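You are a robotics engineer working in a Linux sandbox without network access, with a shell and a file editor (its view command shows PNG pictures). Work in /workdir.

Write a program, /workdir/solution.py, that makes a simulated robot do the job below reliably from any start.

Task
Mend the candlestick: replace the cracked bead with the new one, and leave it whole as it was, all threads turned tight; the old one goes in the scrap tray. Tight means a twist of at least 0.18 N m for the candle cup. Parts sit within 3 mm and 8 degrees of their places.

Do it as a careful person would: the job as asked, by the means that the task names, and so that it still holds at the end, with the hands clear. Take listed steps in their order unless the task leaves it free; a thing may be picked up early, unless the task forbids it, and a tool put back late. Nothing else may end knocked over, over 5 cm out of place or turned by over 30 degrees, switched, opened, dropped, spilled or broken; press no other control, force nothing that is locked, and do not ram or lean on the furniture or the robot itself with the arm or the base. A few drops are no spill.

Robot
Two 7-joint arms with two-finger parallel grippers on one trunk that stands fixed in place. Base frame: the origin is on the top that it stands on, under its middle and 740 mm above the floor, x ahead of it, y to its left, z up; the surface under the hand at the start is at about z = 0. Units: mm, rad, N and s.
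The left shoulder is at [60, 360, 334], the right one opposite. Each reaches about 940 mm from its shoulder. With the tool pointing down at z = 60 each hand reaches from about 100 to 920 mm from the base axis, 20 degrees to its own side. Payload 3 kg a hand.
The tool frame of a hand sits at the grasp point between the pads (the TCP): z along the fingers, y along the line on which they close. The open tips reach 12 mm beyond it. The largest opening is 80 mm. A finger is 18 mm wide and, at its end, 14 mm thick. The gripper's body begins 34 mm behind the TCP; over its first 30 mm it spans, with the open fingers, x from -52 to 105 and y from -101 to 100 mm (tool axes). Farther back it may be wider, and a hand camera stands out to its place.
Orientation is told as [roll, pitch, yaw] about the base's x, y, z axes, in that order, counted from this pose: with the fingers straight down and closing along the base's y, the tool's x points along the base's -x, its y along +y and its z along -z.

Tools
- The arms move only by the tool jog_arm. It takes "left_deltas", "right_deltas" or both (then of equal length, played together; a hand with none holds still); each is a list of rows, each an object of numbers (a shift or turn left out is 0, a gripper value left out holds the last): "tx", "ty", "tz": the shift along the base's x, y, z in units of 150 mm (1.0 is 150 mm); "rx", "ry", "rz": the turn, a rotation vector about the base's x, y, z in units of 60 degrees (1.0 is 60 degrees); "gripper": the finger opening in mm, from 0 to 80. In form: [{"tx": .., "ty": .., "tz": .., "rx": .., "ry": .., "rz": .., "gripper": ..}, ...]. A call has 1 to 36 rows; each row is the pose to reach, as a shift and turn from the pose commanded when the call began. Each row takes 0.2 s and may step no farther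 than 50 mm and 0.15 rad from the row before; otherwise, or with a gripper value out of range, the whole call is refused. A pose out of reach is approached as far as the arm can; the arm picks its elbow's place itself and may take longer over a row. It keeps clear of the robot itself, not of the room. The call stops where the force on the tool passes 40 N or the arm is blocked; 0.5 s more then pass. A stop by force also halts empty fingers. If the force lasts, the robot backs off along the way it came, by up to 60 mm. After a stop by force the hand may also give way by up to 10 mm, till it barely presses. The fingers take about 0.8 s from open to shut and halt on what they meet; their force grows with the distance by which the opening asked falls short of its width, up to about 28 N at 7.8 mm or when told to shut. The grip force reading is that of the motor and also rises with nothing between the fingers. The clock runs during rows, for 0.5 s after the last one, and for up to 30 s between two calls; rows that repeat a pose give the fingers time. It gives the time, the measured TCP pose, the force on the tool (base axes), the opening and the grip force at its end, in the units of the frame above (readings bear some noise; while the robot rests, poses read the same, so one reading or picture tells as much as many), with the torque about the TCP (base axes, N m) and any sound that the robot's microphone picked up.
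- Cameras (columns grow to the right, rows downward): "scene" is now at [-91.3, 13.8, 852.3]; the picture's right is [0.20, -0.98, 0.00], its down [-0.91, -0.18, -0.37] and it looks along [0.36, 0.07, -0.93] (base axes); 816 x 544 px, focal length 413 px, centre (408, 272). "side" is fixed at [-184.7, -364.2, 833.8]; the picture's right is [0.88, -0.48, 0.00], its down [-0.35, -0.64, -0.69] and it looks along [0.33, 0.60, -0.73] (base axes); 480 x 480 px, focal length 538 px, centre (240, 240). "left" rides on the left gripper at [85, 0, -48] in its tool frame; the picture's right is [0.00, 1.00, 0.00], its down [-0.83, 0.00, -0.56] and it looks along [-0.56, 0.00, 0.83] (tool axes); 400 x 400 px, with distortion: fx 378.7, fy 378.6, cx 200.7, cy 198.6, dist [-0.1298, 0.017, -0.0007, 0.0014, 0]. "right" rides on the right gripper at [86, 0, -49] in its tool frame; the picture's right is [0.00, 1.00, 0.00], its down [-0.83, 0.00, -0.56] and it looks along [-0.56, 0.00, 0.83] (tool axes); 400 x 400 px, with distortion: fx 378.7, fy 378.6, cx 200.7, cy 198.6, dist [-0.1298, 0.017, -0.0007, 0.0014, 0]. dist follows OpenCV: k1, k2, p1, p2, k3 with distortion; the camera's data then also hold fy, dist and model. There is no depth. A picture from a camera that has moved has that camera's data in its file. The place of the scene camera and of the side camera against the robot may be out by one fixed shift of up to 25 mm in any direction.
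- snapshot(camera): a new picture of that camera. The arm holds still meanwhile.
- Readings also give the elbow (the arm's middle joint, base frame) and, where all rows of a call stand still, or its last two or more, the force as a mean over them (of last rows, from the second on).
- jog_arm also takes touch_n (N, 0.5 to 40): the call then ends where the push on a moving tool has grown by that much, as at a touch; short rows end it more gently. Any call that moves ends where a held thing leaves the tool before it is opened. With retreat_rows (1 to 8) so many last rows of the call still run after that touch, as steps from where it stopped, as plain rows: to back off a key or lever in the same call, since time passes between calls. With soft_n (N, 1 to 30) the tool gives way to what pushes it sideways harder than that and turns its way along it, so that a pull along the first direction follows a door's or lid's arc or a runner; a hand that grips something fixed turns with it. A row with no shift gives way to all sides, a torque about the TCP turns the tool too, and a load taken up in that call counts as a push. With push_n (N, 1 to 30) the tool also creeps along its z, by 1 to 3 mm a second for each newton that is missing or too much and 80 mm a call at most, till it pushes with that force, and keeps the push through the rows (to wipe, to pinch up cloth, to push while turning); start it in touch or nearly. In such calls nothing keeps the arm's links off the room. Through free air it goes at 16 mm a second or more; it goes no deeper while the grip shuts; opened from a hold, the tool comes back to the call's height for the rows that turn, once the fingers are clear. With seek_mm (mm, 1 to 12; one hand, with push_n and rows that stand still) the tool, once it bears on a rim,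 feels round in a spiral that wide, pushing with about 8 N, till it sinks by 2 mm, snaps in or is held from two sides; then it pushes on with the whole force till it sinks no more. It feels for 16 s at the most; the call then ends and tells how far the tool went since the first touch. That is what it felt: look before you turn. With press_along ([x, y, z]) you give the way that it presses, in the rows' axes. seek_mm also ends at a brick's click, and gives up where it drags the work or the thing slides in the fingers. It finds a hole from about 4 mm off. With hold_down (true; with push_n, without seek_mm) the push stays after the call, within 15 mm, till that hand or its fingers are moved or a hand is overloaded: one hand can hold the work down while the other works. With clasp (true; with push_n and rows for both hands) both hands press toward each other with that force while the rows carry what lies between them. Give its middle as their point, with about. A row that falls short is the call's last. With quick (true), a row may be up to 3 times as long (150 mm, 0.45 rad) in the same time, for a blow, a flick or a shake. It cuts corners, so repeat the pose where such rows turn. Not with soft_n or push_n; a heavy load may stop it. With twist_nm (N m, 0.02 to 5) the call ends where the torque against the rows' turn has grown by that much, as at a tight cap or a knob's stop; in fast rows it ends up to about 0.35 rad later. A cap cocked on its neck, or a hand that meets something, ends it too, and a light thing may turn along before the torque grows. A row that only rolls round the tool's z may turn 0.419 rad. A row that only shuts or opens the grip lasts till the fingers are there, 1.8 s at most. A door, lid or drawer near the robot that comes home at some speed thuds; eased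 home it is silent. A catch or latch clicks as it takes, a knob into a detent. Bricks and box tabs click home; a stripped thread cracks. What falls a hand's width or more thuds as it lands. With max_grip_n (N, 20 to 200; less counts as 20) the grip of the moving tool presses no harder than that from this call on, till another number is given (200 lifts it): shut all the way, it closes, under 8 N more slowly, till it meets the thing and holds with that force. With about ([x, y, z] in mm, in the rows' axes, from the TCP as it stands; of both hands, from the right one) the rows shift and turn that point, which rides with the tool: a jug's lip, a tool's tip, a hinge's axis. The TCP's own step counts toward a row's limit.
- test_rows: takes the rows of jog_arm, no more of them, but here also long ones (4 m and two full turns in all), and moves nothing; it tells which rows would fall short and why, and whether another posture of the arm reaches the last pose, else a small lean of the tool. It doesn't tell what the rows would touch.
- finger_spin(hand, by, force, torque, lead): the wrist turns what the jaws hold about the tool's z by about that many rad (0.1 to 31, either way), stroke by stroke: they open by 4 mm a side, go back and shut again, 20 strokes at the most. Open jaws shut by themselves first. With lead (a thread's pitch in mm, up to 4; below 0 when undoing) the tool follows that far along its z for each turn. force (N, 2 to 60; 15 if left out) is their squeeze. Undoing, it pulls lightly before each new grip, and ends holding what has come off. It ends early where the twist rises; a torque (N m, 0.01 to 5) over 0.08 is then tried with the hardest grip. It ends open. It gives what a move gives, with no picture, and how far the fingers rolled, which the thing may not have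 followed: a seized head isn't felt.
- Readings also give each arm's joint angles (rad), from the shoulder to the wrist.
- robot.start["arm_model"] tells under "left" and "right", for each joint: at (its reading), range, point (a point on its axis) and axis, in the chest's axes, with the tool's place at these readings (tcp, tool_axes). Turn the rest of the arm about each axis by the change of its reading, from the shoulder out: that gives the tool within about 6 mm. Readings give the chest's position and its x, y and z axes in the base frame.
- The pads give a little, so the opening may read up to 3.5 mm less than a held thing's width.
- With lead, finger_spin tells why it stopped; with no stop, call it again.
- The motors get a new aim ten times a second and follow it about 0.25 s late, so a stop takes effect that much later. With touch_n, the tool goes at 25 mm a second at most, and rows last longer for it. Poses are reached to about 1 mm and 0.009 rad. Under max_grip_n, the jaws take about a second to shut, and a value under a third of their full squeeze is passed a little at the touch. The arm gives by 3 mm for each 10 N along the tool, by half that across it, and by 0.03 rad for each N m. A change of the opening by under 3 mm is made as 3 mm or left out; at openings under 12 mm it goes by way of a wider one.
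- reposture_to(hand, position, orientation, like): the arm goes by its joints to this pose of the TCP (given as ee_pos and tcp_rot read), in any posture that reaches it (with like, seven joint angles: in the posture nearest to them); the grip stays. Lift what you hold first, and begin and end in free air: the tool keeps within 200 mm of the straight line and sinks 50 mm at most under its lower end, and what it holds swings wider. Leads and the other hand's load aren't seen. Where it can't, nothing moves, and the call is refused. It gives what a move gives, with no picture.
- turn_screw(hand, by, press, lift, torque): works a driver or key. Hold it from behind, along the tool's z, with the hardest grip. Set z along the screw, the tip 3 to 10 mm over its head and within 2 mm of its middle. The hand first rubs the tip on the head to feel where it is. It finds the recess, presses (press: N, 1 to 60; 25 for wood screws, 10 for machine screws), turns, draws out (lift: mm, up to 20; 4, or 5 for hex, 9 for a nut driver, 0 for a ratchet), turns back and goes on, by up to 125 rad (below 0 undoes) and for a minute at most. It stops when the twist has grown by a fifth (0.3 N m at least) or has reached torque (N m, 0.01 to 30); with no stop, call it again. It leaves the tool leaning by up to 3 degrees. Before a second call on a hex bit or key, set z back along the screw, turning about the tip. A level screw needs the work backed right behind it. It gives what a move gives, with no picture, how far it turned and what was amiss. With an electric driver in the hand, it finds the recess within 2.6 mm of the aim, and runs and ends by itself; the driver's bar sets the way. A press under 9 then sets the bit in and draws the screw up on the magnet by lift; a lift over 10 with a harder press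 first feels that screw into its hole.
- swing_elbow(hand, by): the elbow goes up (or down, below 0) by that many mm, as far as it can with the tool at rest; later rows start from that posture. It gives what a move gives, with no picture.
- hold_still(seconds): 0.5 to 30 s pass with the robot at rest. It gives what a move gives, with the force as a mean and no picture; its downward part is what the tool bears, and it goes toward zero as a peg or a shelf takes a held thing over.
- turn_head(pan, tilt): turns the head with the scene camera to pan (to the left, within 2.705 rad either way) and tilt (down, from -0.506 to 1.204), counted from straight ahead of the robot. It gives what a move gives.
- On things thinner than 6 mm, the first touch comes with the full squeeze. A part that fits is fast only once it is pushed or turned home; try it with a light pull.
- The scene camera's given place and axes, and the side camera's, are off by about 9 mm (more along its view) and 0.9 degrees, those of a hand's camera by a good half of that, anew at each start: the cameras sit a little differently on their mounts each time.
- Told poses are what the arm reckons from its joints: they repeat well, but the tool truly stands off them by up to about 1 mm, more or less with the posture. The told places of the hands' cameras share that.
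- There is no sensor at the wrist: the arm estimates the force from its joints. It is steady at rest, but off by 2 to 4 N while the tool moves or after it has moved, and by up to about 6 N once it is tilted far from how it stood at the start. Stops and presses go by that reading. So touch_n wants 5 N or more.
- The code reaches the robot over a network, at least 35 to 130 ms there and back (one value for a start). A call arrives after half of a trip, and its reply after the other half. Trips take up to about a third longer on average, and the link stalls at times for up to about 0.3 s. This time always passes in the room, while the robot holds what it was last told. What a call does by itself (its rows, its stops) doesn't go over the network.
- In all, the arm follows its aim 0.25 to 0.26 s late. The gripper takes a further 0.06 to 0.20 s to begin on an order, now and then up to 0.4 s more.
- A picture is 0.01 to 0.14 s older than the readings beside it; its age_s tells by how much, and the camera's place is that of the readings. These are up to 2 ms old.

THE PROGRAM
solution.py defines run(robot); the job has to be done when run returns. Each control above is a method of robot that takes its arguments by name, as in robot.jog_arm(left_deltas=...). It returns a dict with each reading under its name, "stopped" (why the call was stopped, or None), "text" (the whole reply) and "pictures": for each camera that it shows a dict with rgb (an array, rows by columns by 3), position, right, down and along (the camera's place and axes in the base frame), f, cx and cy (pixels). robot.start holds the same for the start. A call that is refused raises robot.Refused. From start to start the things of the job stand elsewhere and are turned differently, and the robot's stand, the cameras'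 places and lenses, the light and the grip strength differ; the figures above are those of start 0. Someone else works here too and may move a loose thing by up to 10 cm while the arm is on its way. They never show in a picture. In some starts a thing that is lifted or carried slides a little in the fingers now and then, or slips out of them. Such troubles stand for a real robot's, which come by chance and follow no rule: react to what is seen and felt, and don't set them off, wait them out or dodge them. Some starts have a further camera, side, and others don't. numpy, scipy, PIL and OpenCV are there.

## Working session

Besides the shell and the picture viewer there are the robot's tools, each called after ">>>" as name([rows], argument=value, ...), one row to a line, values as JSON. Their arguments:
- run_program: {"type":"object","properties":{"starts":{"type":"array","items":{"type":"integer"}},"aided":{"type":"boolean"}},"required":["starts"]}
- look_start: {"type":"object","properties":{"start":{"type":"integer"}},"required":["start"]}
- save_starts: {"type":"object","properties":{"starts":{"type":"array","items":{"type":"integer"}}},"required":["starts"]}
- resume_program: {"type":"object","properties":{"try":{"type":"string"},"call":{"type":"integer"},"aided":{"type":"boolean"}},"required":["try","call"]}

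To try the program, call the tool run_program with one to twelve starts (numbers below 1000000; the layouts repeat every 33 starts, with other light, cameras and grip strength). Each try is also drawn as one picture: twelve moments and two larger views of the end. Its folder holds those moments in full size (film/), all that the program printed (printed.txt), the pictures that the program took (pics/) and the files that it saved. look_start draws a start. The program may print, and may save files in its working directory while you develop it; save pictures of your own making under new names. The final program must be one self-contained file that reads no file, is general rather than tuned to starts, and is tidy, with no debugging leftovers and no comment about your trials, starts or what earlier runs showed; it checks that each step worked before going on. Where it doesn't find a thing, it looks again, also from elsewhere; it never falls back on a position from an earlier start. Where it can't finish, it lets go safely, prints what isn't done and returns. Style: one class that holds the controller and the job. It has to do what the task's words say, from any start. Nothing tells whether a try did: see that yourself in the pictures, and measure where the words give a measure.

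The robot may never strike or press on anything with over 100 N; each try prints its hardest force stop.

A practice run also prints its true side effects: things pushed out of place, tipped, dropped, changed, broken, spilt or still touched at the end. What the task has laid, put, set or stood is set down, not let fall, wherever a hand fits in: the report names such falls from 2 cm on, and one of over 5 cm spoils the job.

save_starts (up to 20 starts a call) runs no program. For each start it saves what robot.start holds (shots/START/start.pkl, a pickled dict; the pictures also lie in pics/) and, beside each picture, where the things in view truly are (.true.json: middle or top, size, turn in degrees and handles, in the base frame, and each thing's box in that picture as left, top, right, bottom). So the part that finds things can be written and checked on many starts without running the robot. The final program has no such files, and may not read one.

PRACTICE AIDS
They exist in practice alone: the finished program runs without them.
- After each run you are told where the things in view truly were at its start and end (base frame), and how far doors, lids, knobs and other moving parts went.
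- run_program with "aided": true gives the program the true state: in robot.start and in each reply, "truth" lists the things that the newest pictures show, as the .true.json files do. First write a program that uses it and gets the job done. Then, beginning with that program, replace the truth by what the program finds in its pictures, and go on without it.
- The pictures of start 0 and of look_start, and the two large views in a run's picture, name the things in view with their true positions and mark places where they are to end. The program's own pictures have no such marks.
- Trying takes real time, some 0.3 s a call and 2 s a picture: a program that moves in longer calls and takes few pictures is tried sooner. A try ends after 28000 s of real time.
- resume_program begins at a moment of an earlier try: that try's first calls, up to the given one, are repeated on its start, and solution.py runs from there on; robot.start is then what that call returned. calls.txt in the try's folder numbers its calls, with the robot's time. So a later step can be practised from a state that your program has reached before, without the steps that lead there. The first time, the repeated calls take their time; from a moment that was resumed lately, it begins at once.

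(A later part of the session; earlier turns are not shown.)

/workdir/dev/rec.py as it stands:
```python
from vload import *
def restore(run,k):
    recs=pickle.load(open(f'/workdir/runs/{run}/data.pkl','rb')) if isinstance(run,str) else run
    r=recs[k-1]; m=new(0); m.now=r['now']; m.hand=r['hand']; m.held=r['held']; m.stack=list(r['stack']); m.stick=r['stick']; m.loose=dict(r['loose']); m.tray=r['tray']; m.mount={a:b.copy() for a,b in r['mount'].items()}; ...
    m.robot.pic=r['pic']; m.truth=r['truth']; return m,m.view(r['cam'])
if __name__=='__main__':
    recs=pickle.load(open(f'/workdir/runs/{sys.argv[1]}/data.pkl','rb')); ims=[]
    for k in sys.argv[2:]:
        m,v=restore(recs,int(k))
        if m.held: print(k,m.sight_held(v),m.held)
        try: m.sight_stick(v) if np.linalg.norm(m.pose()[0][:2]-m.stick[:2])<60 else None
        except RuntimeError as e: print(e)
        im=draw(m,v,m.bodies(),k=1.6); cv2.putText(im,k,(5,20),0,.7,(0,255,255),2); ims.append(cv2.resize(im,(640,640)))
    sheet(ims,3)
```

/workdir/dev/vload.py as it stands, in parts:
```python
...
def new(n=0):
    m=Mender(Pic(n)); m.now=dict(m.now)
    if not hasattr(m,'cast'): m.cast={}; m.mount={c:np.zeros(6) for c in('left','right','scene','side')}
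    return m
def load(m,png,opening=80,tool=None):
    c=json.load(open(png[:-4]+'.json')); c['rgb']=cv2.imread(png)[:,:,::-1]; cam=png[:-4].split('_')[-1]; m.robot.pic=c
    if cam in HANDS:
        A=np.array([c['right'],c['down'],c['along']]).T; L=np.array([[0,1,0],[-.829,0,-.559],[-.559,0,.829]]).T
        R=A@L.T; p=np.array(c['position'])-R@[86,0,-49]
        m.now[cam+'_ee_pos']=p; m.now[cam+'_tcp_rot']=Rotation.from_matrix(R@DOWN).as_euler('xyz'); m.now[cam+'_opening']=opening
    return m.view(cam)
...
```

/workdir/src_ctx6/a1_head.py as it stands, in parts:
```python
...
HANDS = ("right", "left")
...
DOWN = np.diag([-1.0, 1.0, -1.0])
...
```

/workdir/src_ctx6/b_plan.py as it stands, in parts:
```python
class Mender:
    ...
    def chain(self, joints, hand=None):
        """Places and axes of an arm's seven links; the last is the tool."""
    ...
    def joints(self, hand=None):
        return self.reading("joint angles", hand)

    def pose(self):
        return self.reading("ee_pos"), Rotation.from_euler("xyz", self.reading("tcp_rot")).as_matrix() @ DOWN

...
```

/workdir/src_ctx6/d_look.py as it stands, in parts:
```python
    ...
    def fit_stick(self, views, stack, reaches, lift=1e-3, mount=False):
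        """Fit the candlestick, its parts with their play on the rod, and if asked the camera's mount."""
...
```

```bash
cd /workdir && cat > dev/t32.py <<'E'
import glob,re,numpy as np
T=[]
for f in glob.glob('runs/02[4567]*/log.txt'):
    for l in open(f):
        if l.startswith('   settle'):
            t=np.array(eval(l[l.index('[['):])) if '[[' in l else None
            if t is not None and len(t)==4: T.append(t)
T=np.array(T); print(T.shape); ok=abs(T[...,:3]).max((1,2))<2.5; T=T[ok]; print(T.shape)
print('sd',T.std(0).round(2)); print('mean',T.mean(0).round(2))
for a in range(3): print(a,[round(np.corrcoef(T[:,k,a],T[:,k+1,a])[0,1],2) for k in range(3)],[round(np.corrcoef(T[:,k,a],T[:,k+2,a])[0,1],2) for k in range(2)])
print(np.percentile(np.linalg.norm(T[:,1:,:2],axis=2),[10,50,90,99]))
for t in T[:12]: print(t.tolist())
E
python3 dev/t32.py; grep -h "settle False" runs/026*/log.txt | cut -c1-200; cat exp/p8.py
```

```text
(426, 4, 4)
(424, 4, 4)
sd [[0.45 0.44 0.47 0.15]
 [0.44 0.45 0.52 0.15]
 [0.44 0.45 0.46 0.16]
 [0.44 0.42 0.46 0.16]]
mean [[ 0.04 -0.01  0.1   0.31]
 [ 0.03  0.    0.02  0.31]
 [-0.01 -0.01 -0.02  0.31]
 [ 0.02 -0.    0.01  0.3 ]]
0 [np.float64(-0.47), np.float64(-0.41), np.float64(-0.45)] [np.float64(-0.1), np.float64(-0.05)]
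1 [np.float64(-0.48), np.float64(-0.44), np.float64(-0.42)] [np.float64(-0.11), np.float64(-0.1)]
2 [np.float64(-0.47), np.float64(-0.43), np.float64(-0.41)] [np.float64(0.14), np.float64(-0.01)]
[0.22472205 0.53925824 0.93083296 1.19148165]
[[-0.12, -0.6, 1.12, 0.3], [-0.12, 0.5, -0.48, 0.32], [-0.02, -0.3, -0.68, 0.44], [0.18, -0.0, 1.22, 0.42]]
[[0.78, 0.27, 0.11, 0.35], [-0.42, -0.83, 0.01, 0.43], [-0.12, 0.47, 0.21, 0.34], [-0.22, 0.57, 0.11, 0.34]]
[[0.1, -0.41, 0.91, 0.17], [0.2, -0.11, -0.59, 0.17], [0.2, 0.19, 0.21, 0.64], [-0.1, 0.19, 0.41, 0.52]]
[[-0.28, -0.57, 0.59, 0.7], [-0.18, 0.63, -0.61, 0.21], [0.52, -0.17, 0.09, 0.25], [0.32, -0.27, 0.39, 0.67]]
[[0.39, -0.17, -0.34, 0.62], [-0.61, 0.03, 0.86, 0.34], [0.59, 0.03, -0.64, 0.25], [-0.41, 0.03, 0.36, 0.25]]
[[0.16, -1.01, 0.91, 0.27], [-0.14, 0.39, -0.39, 0.45], [-0.24, 0.39, -0.39, 0.25], [-0.04, -0.71, 0.81, 0.47]]
[[-0.38, -0.33, -0.66, 0.27], [-0.28, -0.63, 0.84, 0.49], [0.92, 0.67, -0.56, 0.43], [-0.28, -0.03, 0.24, 0.47]]
[[0.31, -0.44, 0.04, 0.43], [-0.89, -0.14, 0.04, 0.16], [0.31, 0.86, -0.06, 0.16], [0.11, -0.24, 0.04, 0.74]]
[[-0.64, 0.17, 0.33, 0.06], [0.46, -0.23, 0.43, 0.06], [0.36, -0.23, 0.43, 0.06], [-0.64, 0.37, -0.87, 0.06]]
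[[-0.84, 0.47, -0.6, 0.3], [0.06, 0.57, 0.7, 0.26], [0.06, -0.43, -0.5, 0.44], [0.26, -0.63, 0.5, 0.26]]
[[-0.04, -0.75, 0.28, 0.34], [0.06, 0.55, 0.48, 0.3], [-0.04, 0.45, -0.62, 0.49], [-0.24, -0.15, -0.22, 0.23]]
[[-0.39, -0.18, -0.38, 0.31], [0.61, 0.12, 0.82, 0.31], [-0.69, 0.32, -0.38, 0.5], [0.81, 0.22, -0.28, 0.3]]
   settle False [[0.54, 0.27, 0.84, 0.32], [0.24, -0.43, -0.36, 0.52], [0.44, -0.43, 0.74, 0.45], [-1.16, 0.47, -0.76, 0.32]]
   settle False [[0.01, -0.44, 0.07, 0.17], [-0.19, -0.24, -0.43, 0.13], [-0.19, -0.24, -0.43, 0.13], [0.71, 0.86, 0.67, 0.17]]
   settle False [[1.02, -0.05, 1.66, 0.11], [1.02, 0.05, 1.66, 0.11], [1.02, -0.05, 1.66, 0.11], [1.02, -0.05, 1.66, 0.11]]
   settle False [[5.06, 6.87, 13.55, 0.19], [5.06, 6.77, 13.55, 0.19], [5.06, 6.77, 13.55, 0.21], [5.06, 6.77, 13.55, 0.21]]
   settle False [[3.19, 2.17, 5.36, 0.25], [3.19, 2.07, 5.26, 0.25], [3.19, 2.07, 5.26, 0.25], [3.19, 2.07, 5.36, 0.25]]

def prepare(m):
    real = m.thread; done = set(); data = []; rng = np.random.default_rng(int(m.now["right_ee_pos"][0] * 10))
    def experiment():
        name, part = m.held[0], PARTS[m.held[0]]
        if name in done: return real()
        done.add(name); r = m.robot
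        depth = ROD_TOP + part["height"] / 2 - part["seat"] - THREAD * (name == "cup")
        turns = m.uprights(YAWS)[0]
        hover = m.over_rod(turns, 10)
        aside = hover - 32 * turns[:, :, 0] * [1, 1, 0] / np.linalg.norm(turns[:, :2, 0], axis=1)[:, None]
        paths = np.concatenate([aside[:, None], m.paths(m.over_rod(turns, -depth), turns, depth + 10)[:, ::-1]], 1)
        row = m.enter(m.ways(paths, turns[:, None], m.stack[-1], part["width"] + 14)); look = aside[row]
        for off in (0.5, 1.0, 1.5, 2.2):
            for method in (6, 12, "seek"):
                v = m.view(); ok = m.sight_held(v); m.sight_stick(v)
                if not ok or not m.fit_for_rod(): return
                before = dict(r.truth[TRUE[name]]), dict(r.truth[TRUE["stick"]])
                turn = m.pose()[1]; turn = m.frame(turn @ m.held[2]).T @ turn
                d = off * m.spin(2, rng.uniform(0, 7))[:, 0]; tip0 = m.over_rod(turn, 0); tip = tip0 + d
                m.slide(tip + 10 * UP, turn); m.settle(tip + 3 * UP, turn, 0.5); t0 = r.clock
                if method == "seek":
                    m.jog([(np.zeros(3), np.zeros(3))] * 2, push_n=8.0, seek_mm=3.0, press_along=[0.0, 0.0, -1.0]); txt = m.now["text"].split("\n")[0][:200]
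                else:
                    m.slide(tip - min(depth + 1.5, 9) * UP, turn, 1.5, touch_n=method); txt = ""
                p = m.pose()[0]; e = (p - tip0)
                print("PECK", name, method, off, "err", e.round(1).tolist(), "in" if e[2] < -3 else "MISS", f"t {r.clock - t0:.1f}", r.show(name), r.show("stick"), txt, str(m.now["stopped"])[:100])
                m.slide(np.array([*p[:2], tip[2] + 10]), turn, 6); m.slide(look, turn)
                if not m.holding(): return
    m.thread = experiment
```

```bash
cd /workdir/dev && cat > t33.py <<'E'
from vload import *
np.set_printoptions(precision=3,suppress=True,linewidth=200)
recs=pickle.load(open('/workdir/runs/026_start14/data.pkl','rb'))
m=new(0); D=[]
for r in recs:
    if r['cam'] not in HANDS: continue
    m.now=r['now']; m.hand=r['cam']; p,R=m.pose(); c=r['pic']
    A=np.array([c['right'],c['down'],c['along']]).T
    pl,tu=m.chain(m.joints())
    d=np.r_[(np.array(c['position'])-p)@R, Rotation.from_matrix(R.T@A).as_rotvec(), pl[6]-p]; D.append(d)
    if len(D)<12: print(r['cam'],d,c['position'],p, r['now'][r['cam']+'_tcp_rot'])
D=np.array(D); print(D.mean(0),D.std(0))
print({k:v for k,v in c.items() if k!='rgb'})
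E
python3 t33.py
```

```text
left [ 86.813  -0.668 -49.225  -0.468  -0.467   1.519   0.295   0.165  -0.169] [375.2  37.9 316. ] [300.3  -5.8 266.6] [-0.002, 0.002, -2.62]
left [ 86.333   0.57  -49.574  -0.468  -0.467   1.521   0.309   0.717  -0.365] [135.5  15.3 301.5] [218.9  -7.4 252.1] [-0.002, -0.002, -0.258]
left [ 86.139   0.658 -49.288  -0.468  -0.469   1.52   -0.408  -0.062  -0.245] [244.6 -13.2 331.2] [282.4   7.5 241.8] [-0.005, 0.602, 0.522]
left [ 85.339  -0.102 -49.357  -0.468  -0.468   1.519   0.769   0.124   0.366] [265.5 -95.5 284.4] [243.1 -13.  235.3] [0.003, -0.003, 1.833]
left [ 85.461  -0.136 -49.457  -0.468  -0.468   1.52   -0.058  -0.181   0.478] [260.  -98.1 288.1] [237.5 -15.5 238.9] [0.002, -0.003, 1.834]
left [ 85.561  -0.496 -49.502  -0.467  -0.468   1.519  -0.637  -0.216   0.485] [299.4 -75.5 288.9] [238.3 -15.6 239.4] [0.004, 0.0, 2.358]
left [ 86.17   -0.595 -49.172  -0.468  -0.466   1.52   -0.274   0.671  -0.247] [312.5  27.2 288. ] [238.  -16.3 239. ] [0.0, -0.002, -2.62]
left [ 86.53   -0.521 -49.771  -0.468  -0.466   1.519   0.222   0.608  -0.525] [312.3  26.5 288.3] [237.5 -17.2 238.7] [-0.005, -0.002, -2.616]
left [ 86.505  -0.534 -49.401  -0.468  -0.468   1.52   -0.014  -0.492   0.652] [312.7  27.1 288.5] [238.1 -16.7 239.1] [0.002, 0.0, -2.618]
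left [ 86.358  -0.225 -49.474  -0.467  -0.466   1.52    0.264  -0.114  -0.123] [312.6  26.9 288. ] [238.  -16.8 238.7] [0.003, -0.002, -2.616]
left [ 86.132  -0.732 -49.572  -0.469  -0.467   1.52   -0.044   0.25   -0.112] [313.   26.3 288.1] [238.6 -17.3 238.7] [0.0, -0.002, -2.62]
[ 86.401   0.045 -49.304  -0.468  -0.468   1.52   -0.024   0.049  -0.033] [0.46  0.452 0.252 0.001 0.001 0.001 0.41  0.368 0.315]
{'position': array([270.3, -96.6, 284.1]), 'right': array([-0.944, -0.33 , -0.   ]), 'down': array([-0.274,  0.783,  0.559]), 'along': array([-0.184,  0.527, -0.829]), 'f': 378.7, 'cx': 200.7, 'cy': 198.6, 'fy': 378.6, 'dist': array([-0.13 ,  0.017, -0.001,  0.001,  0.   ]), 'model': 'radial', 'age_s': 0.117}
```

```bash
cd /workdir/dev && cat > t34.py <<'E'
from vload import *
from rec import restore
np.set_printoptions(precision=3,suppress=True,linewidth=200)
recs=pickle.load(open('/workdir/runs/026_start14/data.pkl','rb'))
for k in range(6,18):
    m,v=restore(recs,k); r=recs[k-1]
    if r['cam'] not in HANDS: continue
    b,s=m.fit_stick([v],m.stack,(14,7,4,2.5))
    p,R=m.pose(); pl,tu=m.chain(m.joints())
    # same with the camera's pose from the joints
    v2=dict(v); A=R.T@v['axes']; v2['axes']=tu[6]@A; v2['position']=pl[6]+tu[6]@[86.4,0,-49.3]
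    b2,s=m.fit_stick([v2],m.stack,(14,7,4,2.5))
    print(k,'told',b[0][1][:2],b[-1][1],'joints',b2[0][1][:2],b2[-1][1],r['truth']['candle cup']['centre'],p,r['now'][m.hand+'_tcp_rot'],Rotation.from_matrix(tu[6]@DOWN).as_euler('xyz'))
E
python3 t34.py
```

```text
6 told [237.96  -15.134] [238.098 -15.718 174.174] joints [237.954 -16.057] [238.133 -16.767 174.456] [238.0, -16.0, 173.0] [237.5 -15.5 238.9] [0.002, -0.003, 1.834] [ 0.002 -0.004  1.834]
7 told [237.876 -16.441] [238.217 -16.859 174.22 ] joints [237.686 -17.54 ] [237.903 -18.029 174.514] [238.0, -17.0, 173.0] [238.3 -15.6 239.4] [0.004, 0.0, 2.358] [0.003 0.001 2.356]
8 told [237.92  -16.915] [238.142 -16.791 174.583] joints [238.142 -16.653] [238.358 -16.527 174.466] [238.0, -17.0, 173.0] [238.  -16.3 239. ] [0.0, -0.002, -2.62] [ 0.    -0.002 -2.618]
9 told [238.135 -16.805] [238.41  -16.591 175.399] joints [238.633 -16.266] [238.796 -16.381 174.461] [238.0, -17.0, 174.0] [237.5 -17.2 238.7] [-0.005, -0.002, -2.616] [-0.007 -0.002 -2.614]
10 told [238.325 -16.887] [238.56  -16.661 175.745] joints [238.469 -18.122] [238.735 -17.72  176.272] [238.0, -18.0, 174.0] [238.1 -16.7 239.1] [0.002, 0.0, -2.618] [ 0.003  0.    -2.62 ]
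11 told [238.522 -17.156] [238.732 -17.01  176.048] joints [239.126 -17.358] [239.206 -17.268 175.781] [238.0, -18.0, 175.0] [238.  -16.8 238.7] [0.003, -0.002, -2.616] [ 0.003 -0.001 -2.615]
12 told [238.491 -17.578] [238.696 -17.42  176.536] joints [239.102 -17.796] [239.253 -17.668 176.168] [239.0, -18.0, 175.0] [238.6 -17.3 238.7] [0.0, -0.002, -2.62] [ 0.    -0.002 -2.618]
13 told [238.72  -17.846] [239.224 -17.62  176.967] joints [238.398 -18.967] [238.971 -18.611 176.881] [239.0, -18.0, 176.0] [238.5 -17.6 238.8] [-0.002, 0.002, -2.622] [-0.001  0.    -2.623]
14 told [239.154 -18.102] [239.318 -18.263 172.673] joints [239.369 -19.566] [239.212 -19.313 172.8  ] [240.0, -19.0, 188.0] [239.3 -19.7 195.1] [0.002, 0.0, 0.526] [-0.     0.     0.525]
15 told [242.497 -16.169] [242.497 -16.169   0.   ] joints [250.6   -22.058] [250.6   -22.058   0.   ] [210.0, -151.0, 79.0] [ 209.1 -150.1   86.1] [0.004, 0.002, -1.045] [ 0.004  0.003 -1.046]
16 told [251.116 -22.734] [251.116 -22.734   0.   ] joints [241.182 -16.828] [241.182 -16.828   0.   ] [210.0, -151.0, 20.0] [ 209.2 -149.6   85.4] [0.003, 0.0, -1.045] [ 0.003  0.001 -1.046]
17 told [239.096 -18.358] [239.096 -18.358   0.   ] joints [238.686 -17.933] [238.686 -17.933   0.   ] [210.0, -151.0, 20.0] [228.3 -57.6 185.5] [0.0, 0.698, -1.829] [-0.002  0.7   -1.83 ]
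```

```bash
cd /workdir && for s in 14 22 8; do echo "== $s"; grep -E "wound|push_n|seized" runs/026_start$s/log.txt | tail -42 | grep -v seized | sed 's/jog_arm //; s/op [0-9.]* \[[^]]*\]//' | cut -c1-220 | tail -22; grep seized runs/026_start$s/log.txt | tail -1 | cut -c1-150; done
```

```text
== 14
      [76] {'push_n': 14.0} p[238.0, -18.0, 182.8] yaw 0.52 F[-5.7, -2.3, 11.9] M[0.13, 0.07, 0.03]  None  foot [239, -18, 81] y-72 t0 cup [239, -17, 175] y-23 t0
      [90] {'push_n': 14.0} p[238.3, -18.3, 183.3] yaw 0.51 F[-5.4, -1.2, 14.7] M[0.39, 0.1, 0.19]  None  foot [239, -18, 81] y-71 t0 cup [240, -18, 176] y156 t0
      [100] {'push_n': 14.0} p[238.4, -18.8, 182.4] yaw 0.52 F[-6.5, -0.4, 12.3] M[0.29, 0.0, 0.17]  None  foot [239, -19, 81] y-71 t0 cup [239, -18, 176] y-24 t0
      [114] {'push_n': 14.0} p[239.0, -19.0, 183.0] yaw 0.52 F[-6.0, -0.8, 11.6] M[0.08, -0.08, 0.09]  None  foot [239, -19, 81] y-71 t0 cup [240, -19, 176] y156 t0
      [292] {'push_n': 14.0} p[239.0, -18.3, 182.3] yaw 2.62 F[0.0, 1.9, 14.7] M[0.44, 0.07, 0.0]  None  foot [239, -18, 81] y-71 t0 cup [239, -18, 175] y-73 t0
   wound 3.14 twists () M [0.04, 0.04, -0.03] rel 358.0
      [302] {'push_n': 14.0} p[238.9, -19.1, 182.0] yaw 1.83 F[-4.6, -1.1, 13.8] M[0.22, 0.04, 0.0]  None  foot [239, -18, 81] y-71 t0 cup [239, -18, 175] y108 t0
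   wound 6.28 twists () M [0.01, 0.01, 0.01] rel 179.0
      [314] {'push_n': 14.0} p[238.9, -19.1, 181.0] yaw 1.83 F[-3.7, -0.9, 16.5] M[0.38, 0.29, 0.12]  None  foot [239, -18, 81] y-71 t0 cup [239, -18, 174] y-72 t0
   wound 9.42 twists () M [0.15, 0.15, -0.02] rel 359.0
      [329] {'push_n': 14.0} p[239.0, -18.9, 181.0] yaw 1.83 F[-4.0, -1.2, 13.5] M[0.26, -0.01, -0.01]  None  foot [239, -18, 81] y-71 t0 cup [239, -18, 174] y108 t0
   wound 12.57 twists () M [0.01, 0.01, -0.11] rel 179.0
      [341] {'push_n': 14.0} p[239.0, -19.4, 180.5] yaw 1.84 F[-2.2, -0.1, 13.3] M[0.14, 0.31, 0.1]  None  foot [239, -18, 81] y-71 t0 cup [239, -18, 173] y-72 t0
   wound 15.71 twists () M [0.05, 0.03, -0.04] rel 359.0
      [355] {'push_n': 14.0} p[239.0, -19.3, 179.8] yaw 1.83 F[0.4, -4.0, 12.3] M[0.33, 0.17, 0.1]  None  foot [239, -18, 81] y-71 t0 cup [239, -18, 173] y109 t0
   wound 18.85 twists () M [0.03, 0.02, 0.02] rel 179.0
      [368] {'push_n': 14.0} p[240.1, -18.9, 179.9] yaw 1.92 F[-1.3, 1.6, 16.2] M[0.3, -0.02, 0.3]  None  foot [240, -18, 81] y-73 t0 cup [240, -18, 173] y83 t0
   wound 19.30 twists (0.25) M [0.05, 0.03, 0.03] rel 156.0
      [381] {'push_n': 14.0} p[241.7, -19.5, 179.1] yaw 1.92 F[-0.9, -1.8, 14.9] M[0.26, 0.12, 0.51]  None  foot [241, -18, 81] y-76 t0 cup [241, -18, 173] y66 t0
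   wound 19.75 twists (0.25, 0.54) M [-0.03, -0.03, -0.06] rel 142.0
      [394] {'push_n': 14.0} p[241.9, -18.1, 179.5] yaw 1.92 F[0.0, 0.1, 11.6] M[0.04, 0.08, 0.37]  None  foot [242, -17, 81] y-84 t0 cup [242, -17, 173] y50 t0
   wound 20.20 twists (0.54, 0.31) M [0.05, -0.02, 0] rel 134.0
   seized (cup, [0.02, -0.0, 6.17], [-0.0, 0.0, -1.0]) op 29.6 grip 39.9 true [241, -17, 173] y66 t0 foot [241, -17, 81] y-76 t0
== 22
      [311] {'push_n': 10.332} p[200.4, 148.3, 182.1] yaw 0.26 F[2.8, -3.9, 11.5] M[-0.24, -0.06, -0.03]  None  foot [200, 148, 81] y-118 t0 cup [200, 148, 175] y47 t0
   wound 3.14 twists () M [-0.06, -0.06, 0.09] rel 165.0
      [324] {'push_n': 10.5} p[199.9, 148.1, 181.9] yaw 0.26 F[0.8, -3.1, 9.8] M[-0.15, 0.24, -0.02]  None  foot [200, 148, 81] y-118 t0 cup [200, 148, 175] y-134 t0
   wound 6.28 twists () M [0.02, 0.01, -0.05] rel 344.0
      [339] {'push_n': 10.542} p[199.8, 148.9, 181.1] yaw 0.27 F[0.0, -1.1, 8.3] M[-0.33, 0.1, 0.14]  None  foot [200, 149, 81] y-119 t0 cup [200, 149, 174] y46 t0
   wound 9.42 twists () M [0.13, 0.1, 0.05] rel 165.0
      [354] {'push_n': 10.5} p[199.2, 149.4, 180.4] yaw 0.27 F[0.0, -3.8, 10.0] M[-0.17, 0.19, 0.0]  None  foot [200, 149, 81] y-119 t0 cup [200, 149, 174] y-134 t0
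   wound 12.57 twists () M [-0.02, -0.01, 0.09] rel 345.0
      [369] {'push_n': 10.248} p[199.1, 149.2, 180.7] yaw 0.26 F[-2.0, -2.7, 12.0] M[0.03, 0.23, -0.05]  None  foot [199, 149, 81] y-119 t0 cup [200, 149, 173] y46 t0
   wound 15.71 twists () M [-0.06, -0.06, -0.05] rel 165.0
      [383] {'push_n': 10.457999999999998} p[199.4, 149.4, 179.7] yaw 0.27 F[-0.1, 0.3, 11.4] M[-0.25, 0.0, 0.06]  None  foot [199, 149, 81] y-119 t0 cup [199, 149, 173] y-134 t0
   wound 18.85 twists () M [0.04, 0.03, -0.14] rel 345.0
      [394] {'push_n': 10.542} p[198.9, 150.8, 179.7] yaw -0.18 F[2.8, -1.1, 10.2] M[0.09, 0.23, 0.13]  None  foot [200, 151, 81] y-126 t0 cup [200, 151, 173] y-159 t0
   wound 19.30 twists () M [0.03, 0.02, -0.04] rel 327.0
      [403] {'push_n': 10.373999999999999} p[198.0, 152.6, 179.1] yaw -0.17 F[-0.4, 0.2, 8.3] M[-0.12, -0.17, 0.33]  None  foot [198, 152, 81] y-130 t0 cup [198, 152, 173] y-179 t0
   wound 19.75 twists (0.35) M [-0.02, -0.01, 0.0] rel 311.0
      [413] {'push_n': 10.668} p[197.9, 154.1, 178.2] yaw -0.18 F[-0.3, 2.6, 8.7] M[-0.14, -0.1, 0.37]  None  foot [199, 154, 81] y-142 t0 cup [199, 154, 173] y169 t0
   wound 20.20 twists (0.35, 0.23) M [0.14, 0.13, -0.02] rel 311.0
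      [423] {'push_n': 10.248} p[198.0, 155.6, 178.5] yaw -0.19 F[0.7, 3.8, 8.1] M[-0.28, -0.1, 0.27]  None  foot [199, 155, 81] y-156 t0 cup [199, 155, 173] y154 t0
   wound 20.65 twists (0.35, 0.23) M [0.14, 0.14, -0.03] rel 310.0
      [434] {'push_n': 10.5} p[198.5, 157.4, 178.3] yaw -0.17 F[0.6, -0.8, 11.1] M[-0.29, 0.18, 0.43]  None  foot [199, 157, 81] y-166 t0 cup [199, 157, 173] y144 t0
   wound 21.10 twists (0.23, 0.32) M [0.11, 0.05, 0] rel 310.0
   seized (cup, [0.04, -0.0, 6.02], [0.0, -0.0, -1.0]) op 29.6 grip 25.0 true [199, 156, 173] y154 t0 foot [199, 156, 81] y-156 t0
== 8
      [576] {'push_n': 14.0} p[162.9, 245.0, 181.2] yaw 1.57 F[3.8, -0.8, 13.8] M[-0.11, 0.01, 0.0]  None  foot [163, 244, 81] y-115 t0 cup [163, 244, 174] y11 t0
   wound 11.52 twists () M [-0.02, -0.02, -0.04] rel 126.0
      [589] {'push_n': 13.607999999999999} p[163.4, 245.3, 180.4] yaw 1.57 F[-1.2, -5.2, 12.7] M[-0.11, 0.16, 0.03]  None  foot [163, 245, 81] y-115 t0 cup [163, 245, 174] y-49 t0
   wound 12.57 twists () M [0.12, 0.13, -0.07] rel 66.0
      [598] {'push_n': 13.818} p[163.2, 244.7, 180.2] yaw 1.57 F[0.8, -1.2, 13.3] M[-0.25, -0.07, 0.02]  None  foot [163, 244, 81] y-115 t0 cup [163, 244, 174] y-109 t0
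   wound 13.61 twists () M [0.05, 0.01, 0.0] rel 6.0
      [609] {'push_n': 13.944} p[163.2, 244.8, 179.2] yaw 1.57 F[0.8, -5.3, 14.7] M[-0.24, 0.13, -0.01]  None  foot [163, 244, 81] y-115 t0 cup [163, 244, 174] y-169 t0
   wound 14.66 twists () M [0.02, 0.04, -0.05] rel 306.0
      [622] {'push_n': 13.607999999999999} p[163.0, 244.4, 180.1] yaw 1.57 F[-0.8, -2.1, 13.1] M[-0.14, 0.01, 0.03]  None  foot [163, 244, 81] y-115 t0 cup [163, 244, 173] y131 t0
   wound 15.71 twists () M [0.09, 0.13, -0.13] rel 246.0
      [631] {'push_n': 13.775999999999998} p[162.9, 245.1, 180.1] yaw 1.57 F[1.4, -5.8, 13.5] M[-0.24, -0.09, 0.17]  None  foot [162, 245, 81] y-115 t0 cup [163, 245, 173] y72 t0
   wound 16.76 twists () M [0.12, 0.12, -0.07] rel 187.0
      [668] {'push_n': 13.902} p[162.7, 245.5, 179.2] yaw 1.48 F[-0.1, -1.7, 12.7] M[-0.23, 0.2, 0.09]  None  foot [162, 245, 81] y-115 t0 cup [162, 245, 173] y-8 t0
   wound 18.15 twists () M [0.1, 0.08, -0.01] rel 106.0
      [681] {'push_n': 13.692} p[162.6, 244.8, 179.2] yaw 1.67 F[1.4, -2.4, 14.2] M[0.02, -0.06, 0.19]  None  foot [162, 245, 81] y-115 t0 cup [162, 245, 173] y-48 t0
   wound 18.85 twists () M [0.1, 0.11, -0.03] rel 67.0
      [694] {'push_n': 13.86} p[162.2, 245.5, 179.4] yaw 1.66 F[-1.0, -4.3, 12.9] M[-0.12, -0.08, 0.28]  None  foot [162, 245, 81] y-116 t0 cup [162, 245, 173] y-73 t0
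   wound 19.30 twists (0.19) M [0.09, 0.09, -0.02] rel 43.0
      [703] {'push_n': 13.775999999999998} p[161.1, 246.7, 178.8] yaw 1.66 F[0.8, -1.9, 14.5] M[0.24, -0.02, 0.5]  None  foot [161, 247, 81] y-121 t0 cup [161, 247, 173] y-92 t0
   wound 19.75 twists (0.19, 0.49) M [0.01, 0.04, -0.01] rel 29.0
      [712] {'push_n': 13.86} p[160.3, 248.7, 178.1] yaw 1.66 F[-0.6, 0.3, 11.6] M[-0.04, 0.02, 0.31]  None  foot [160, 246, 81] y-128 t0 cup [160, 246, 173] y-99 t0
   wound 20.20 twists (0.49, 0.30) M [0.06, 0.06, 0] rel 29.0
   seized (cup, [-0.3, 0.0, 6.03], [0.0, 0.0, -1.0]) op 29.4 grip 33.0 true [161, 247, 173] y-92 t0 foot [161, 247, 81] y-121 t0
```

```bash
cd /workdir && for r in runs/026_start*; do echo "$r grip $(grep seized $r/log.txt | tail -1 | sed 's/.*grip \([0-9.]*\).*/\1/') first $(grep -m1 'push_n' $r/log.txt | sed 's/.*foot \([^c]*\)cup.*/\1/') end $(tail -1 $r/log.txt | sed "s/.*'stick': '\([^']*\)'.*/\1/") $(grep wound $r/log.txt | tail -1 | cut -c1-100) n=$(grep -c wound $r/log.txt)"; done; cat runs/026_start14/printed.txt | cut -c1-600
```

```text
runs/026_start14 grip 39.9 first [238, -17, 81] y-73 t0  end [242, -17, 81] y-84 t0    wound 20.20 twists (0.54, 0.31) M [0.05, -0.02, 0] rel 134.0 n=9
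runs/026_start15 grip 30.2 first [240, -80, 81] y134 t0  end [241, -84, 81] y123 t0    wound 20.20 twists (0.26, 0.20) M [0.04, -0.02, 0] rel 81.0 n=9
runs/026_start16 grip 42.6 first [50, 183, 81] y-75 t0  end [48, 188, 81] y-97 t0    wound 20.20 twists (0.44, 0.36) M [-0.01, 0.0, 0] rel 36.0 n=12
runs/026_start18 grip 26.7 first [91, 205, 81] y-102 t0  end [94, 216, 81] y-135 t0    wound 21.55 twists (0.20, 0.31) M [-0.01, -0.17, 0] rel 35.0 n=24
runs/026_start19 grip 39.6 first [138, 25, 81] y71 t0  end [138, 37, 81] y51 t0    wound 20.20 twists (0.39, 0.76) M [-0.08, -0.13, 0] rel 345.0 n=9
runs/026_start2 grip 34.1 first [53, -144, 81] y-59 t0  end [55, -145, 81] y-73 t0    wound 21.10 twists (0.22, 0.40) M [0.04, 0.0, 0] rel 245.0 n=11
runs/026_start22 grip 25.0 first [204, 143, 81] y-122 t0  end [199, 157, 81] y-166 t0    wound 21.10 twists (0.23, 0.32) M [0.11, 0.05, 0] rel 310.0 n=11
runs/026_start25 grip 23.2 first [226, 109, 81] y-93 t0  end [233, 110, 81] y-166 t0    wound 22.00 twists (0.23, 0.27) M [0.15, 0.02, 0] rel 134.0 n=13
runs/026_start27 grip 32.8 first [18, -174, 81] y93 t0  end [16, -177, 81] y91 t0    wound 20.20 twists (0.28, 0.61) M [0.1, -0.06, 0] rel 188.0 n=9
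runs/026_start7 grip 30.9 first [215, 126, 81] y-154 t0  end [209, 141, 81] y173 t0    wound 20.65 twists (0.44, 0.46) M [-0.02, -0.08, 0] rel 20.0 n=10
runs/026_start8 grip 33.0 first [164, 241, 81] y-118 t0  end [160, 246, 81] y-128 t0    wound 20.20 twists (0.49, 0.30) M [0.06, 0.06, 0] rel 29.0 n=21
runs/026_start9 grip 40.7 first [101, 134, 81] y-60 t0  end [105, 144, 81] y-85 t0    wound 20.20 twists (0.31, 0.49) M [-0.06, -0.15, 0] rel 178.0 n=9
1 Trouble: the small bead didn't find the rod.
1 The candlestick is mended.
```

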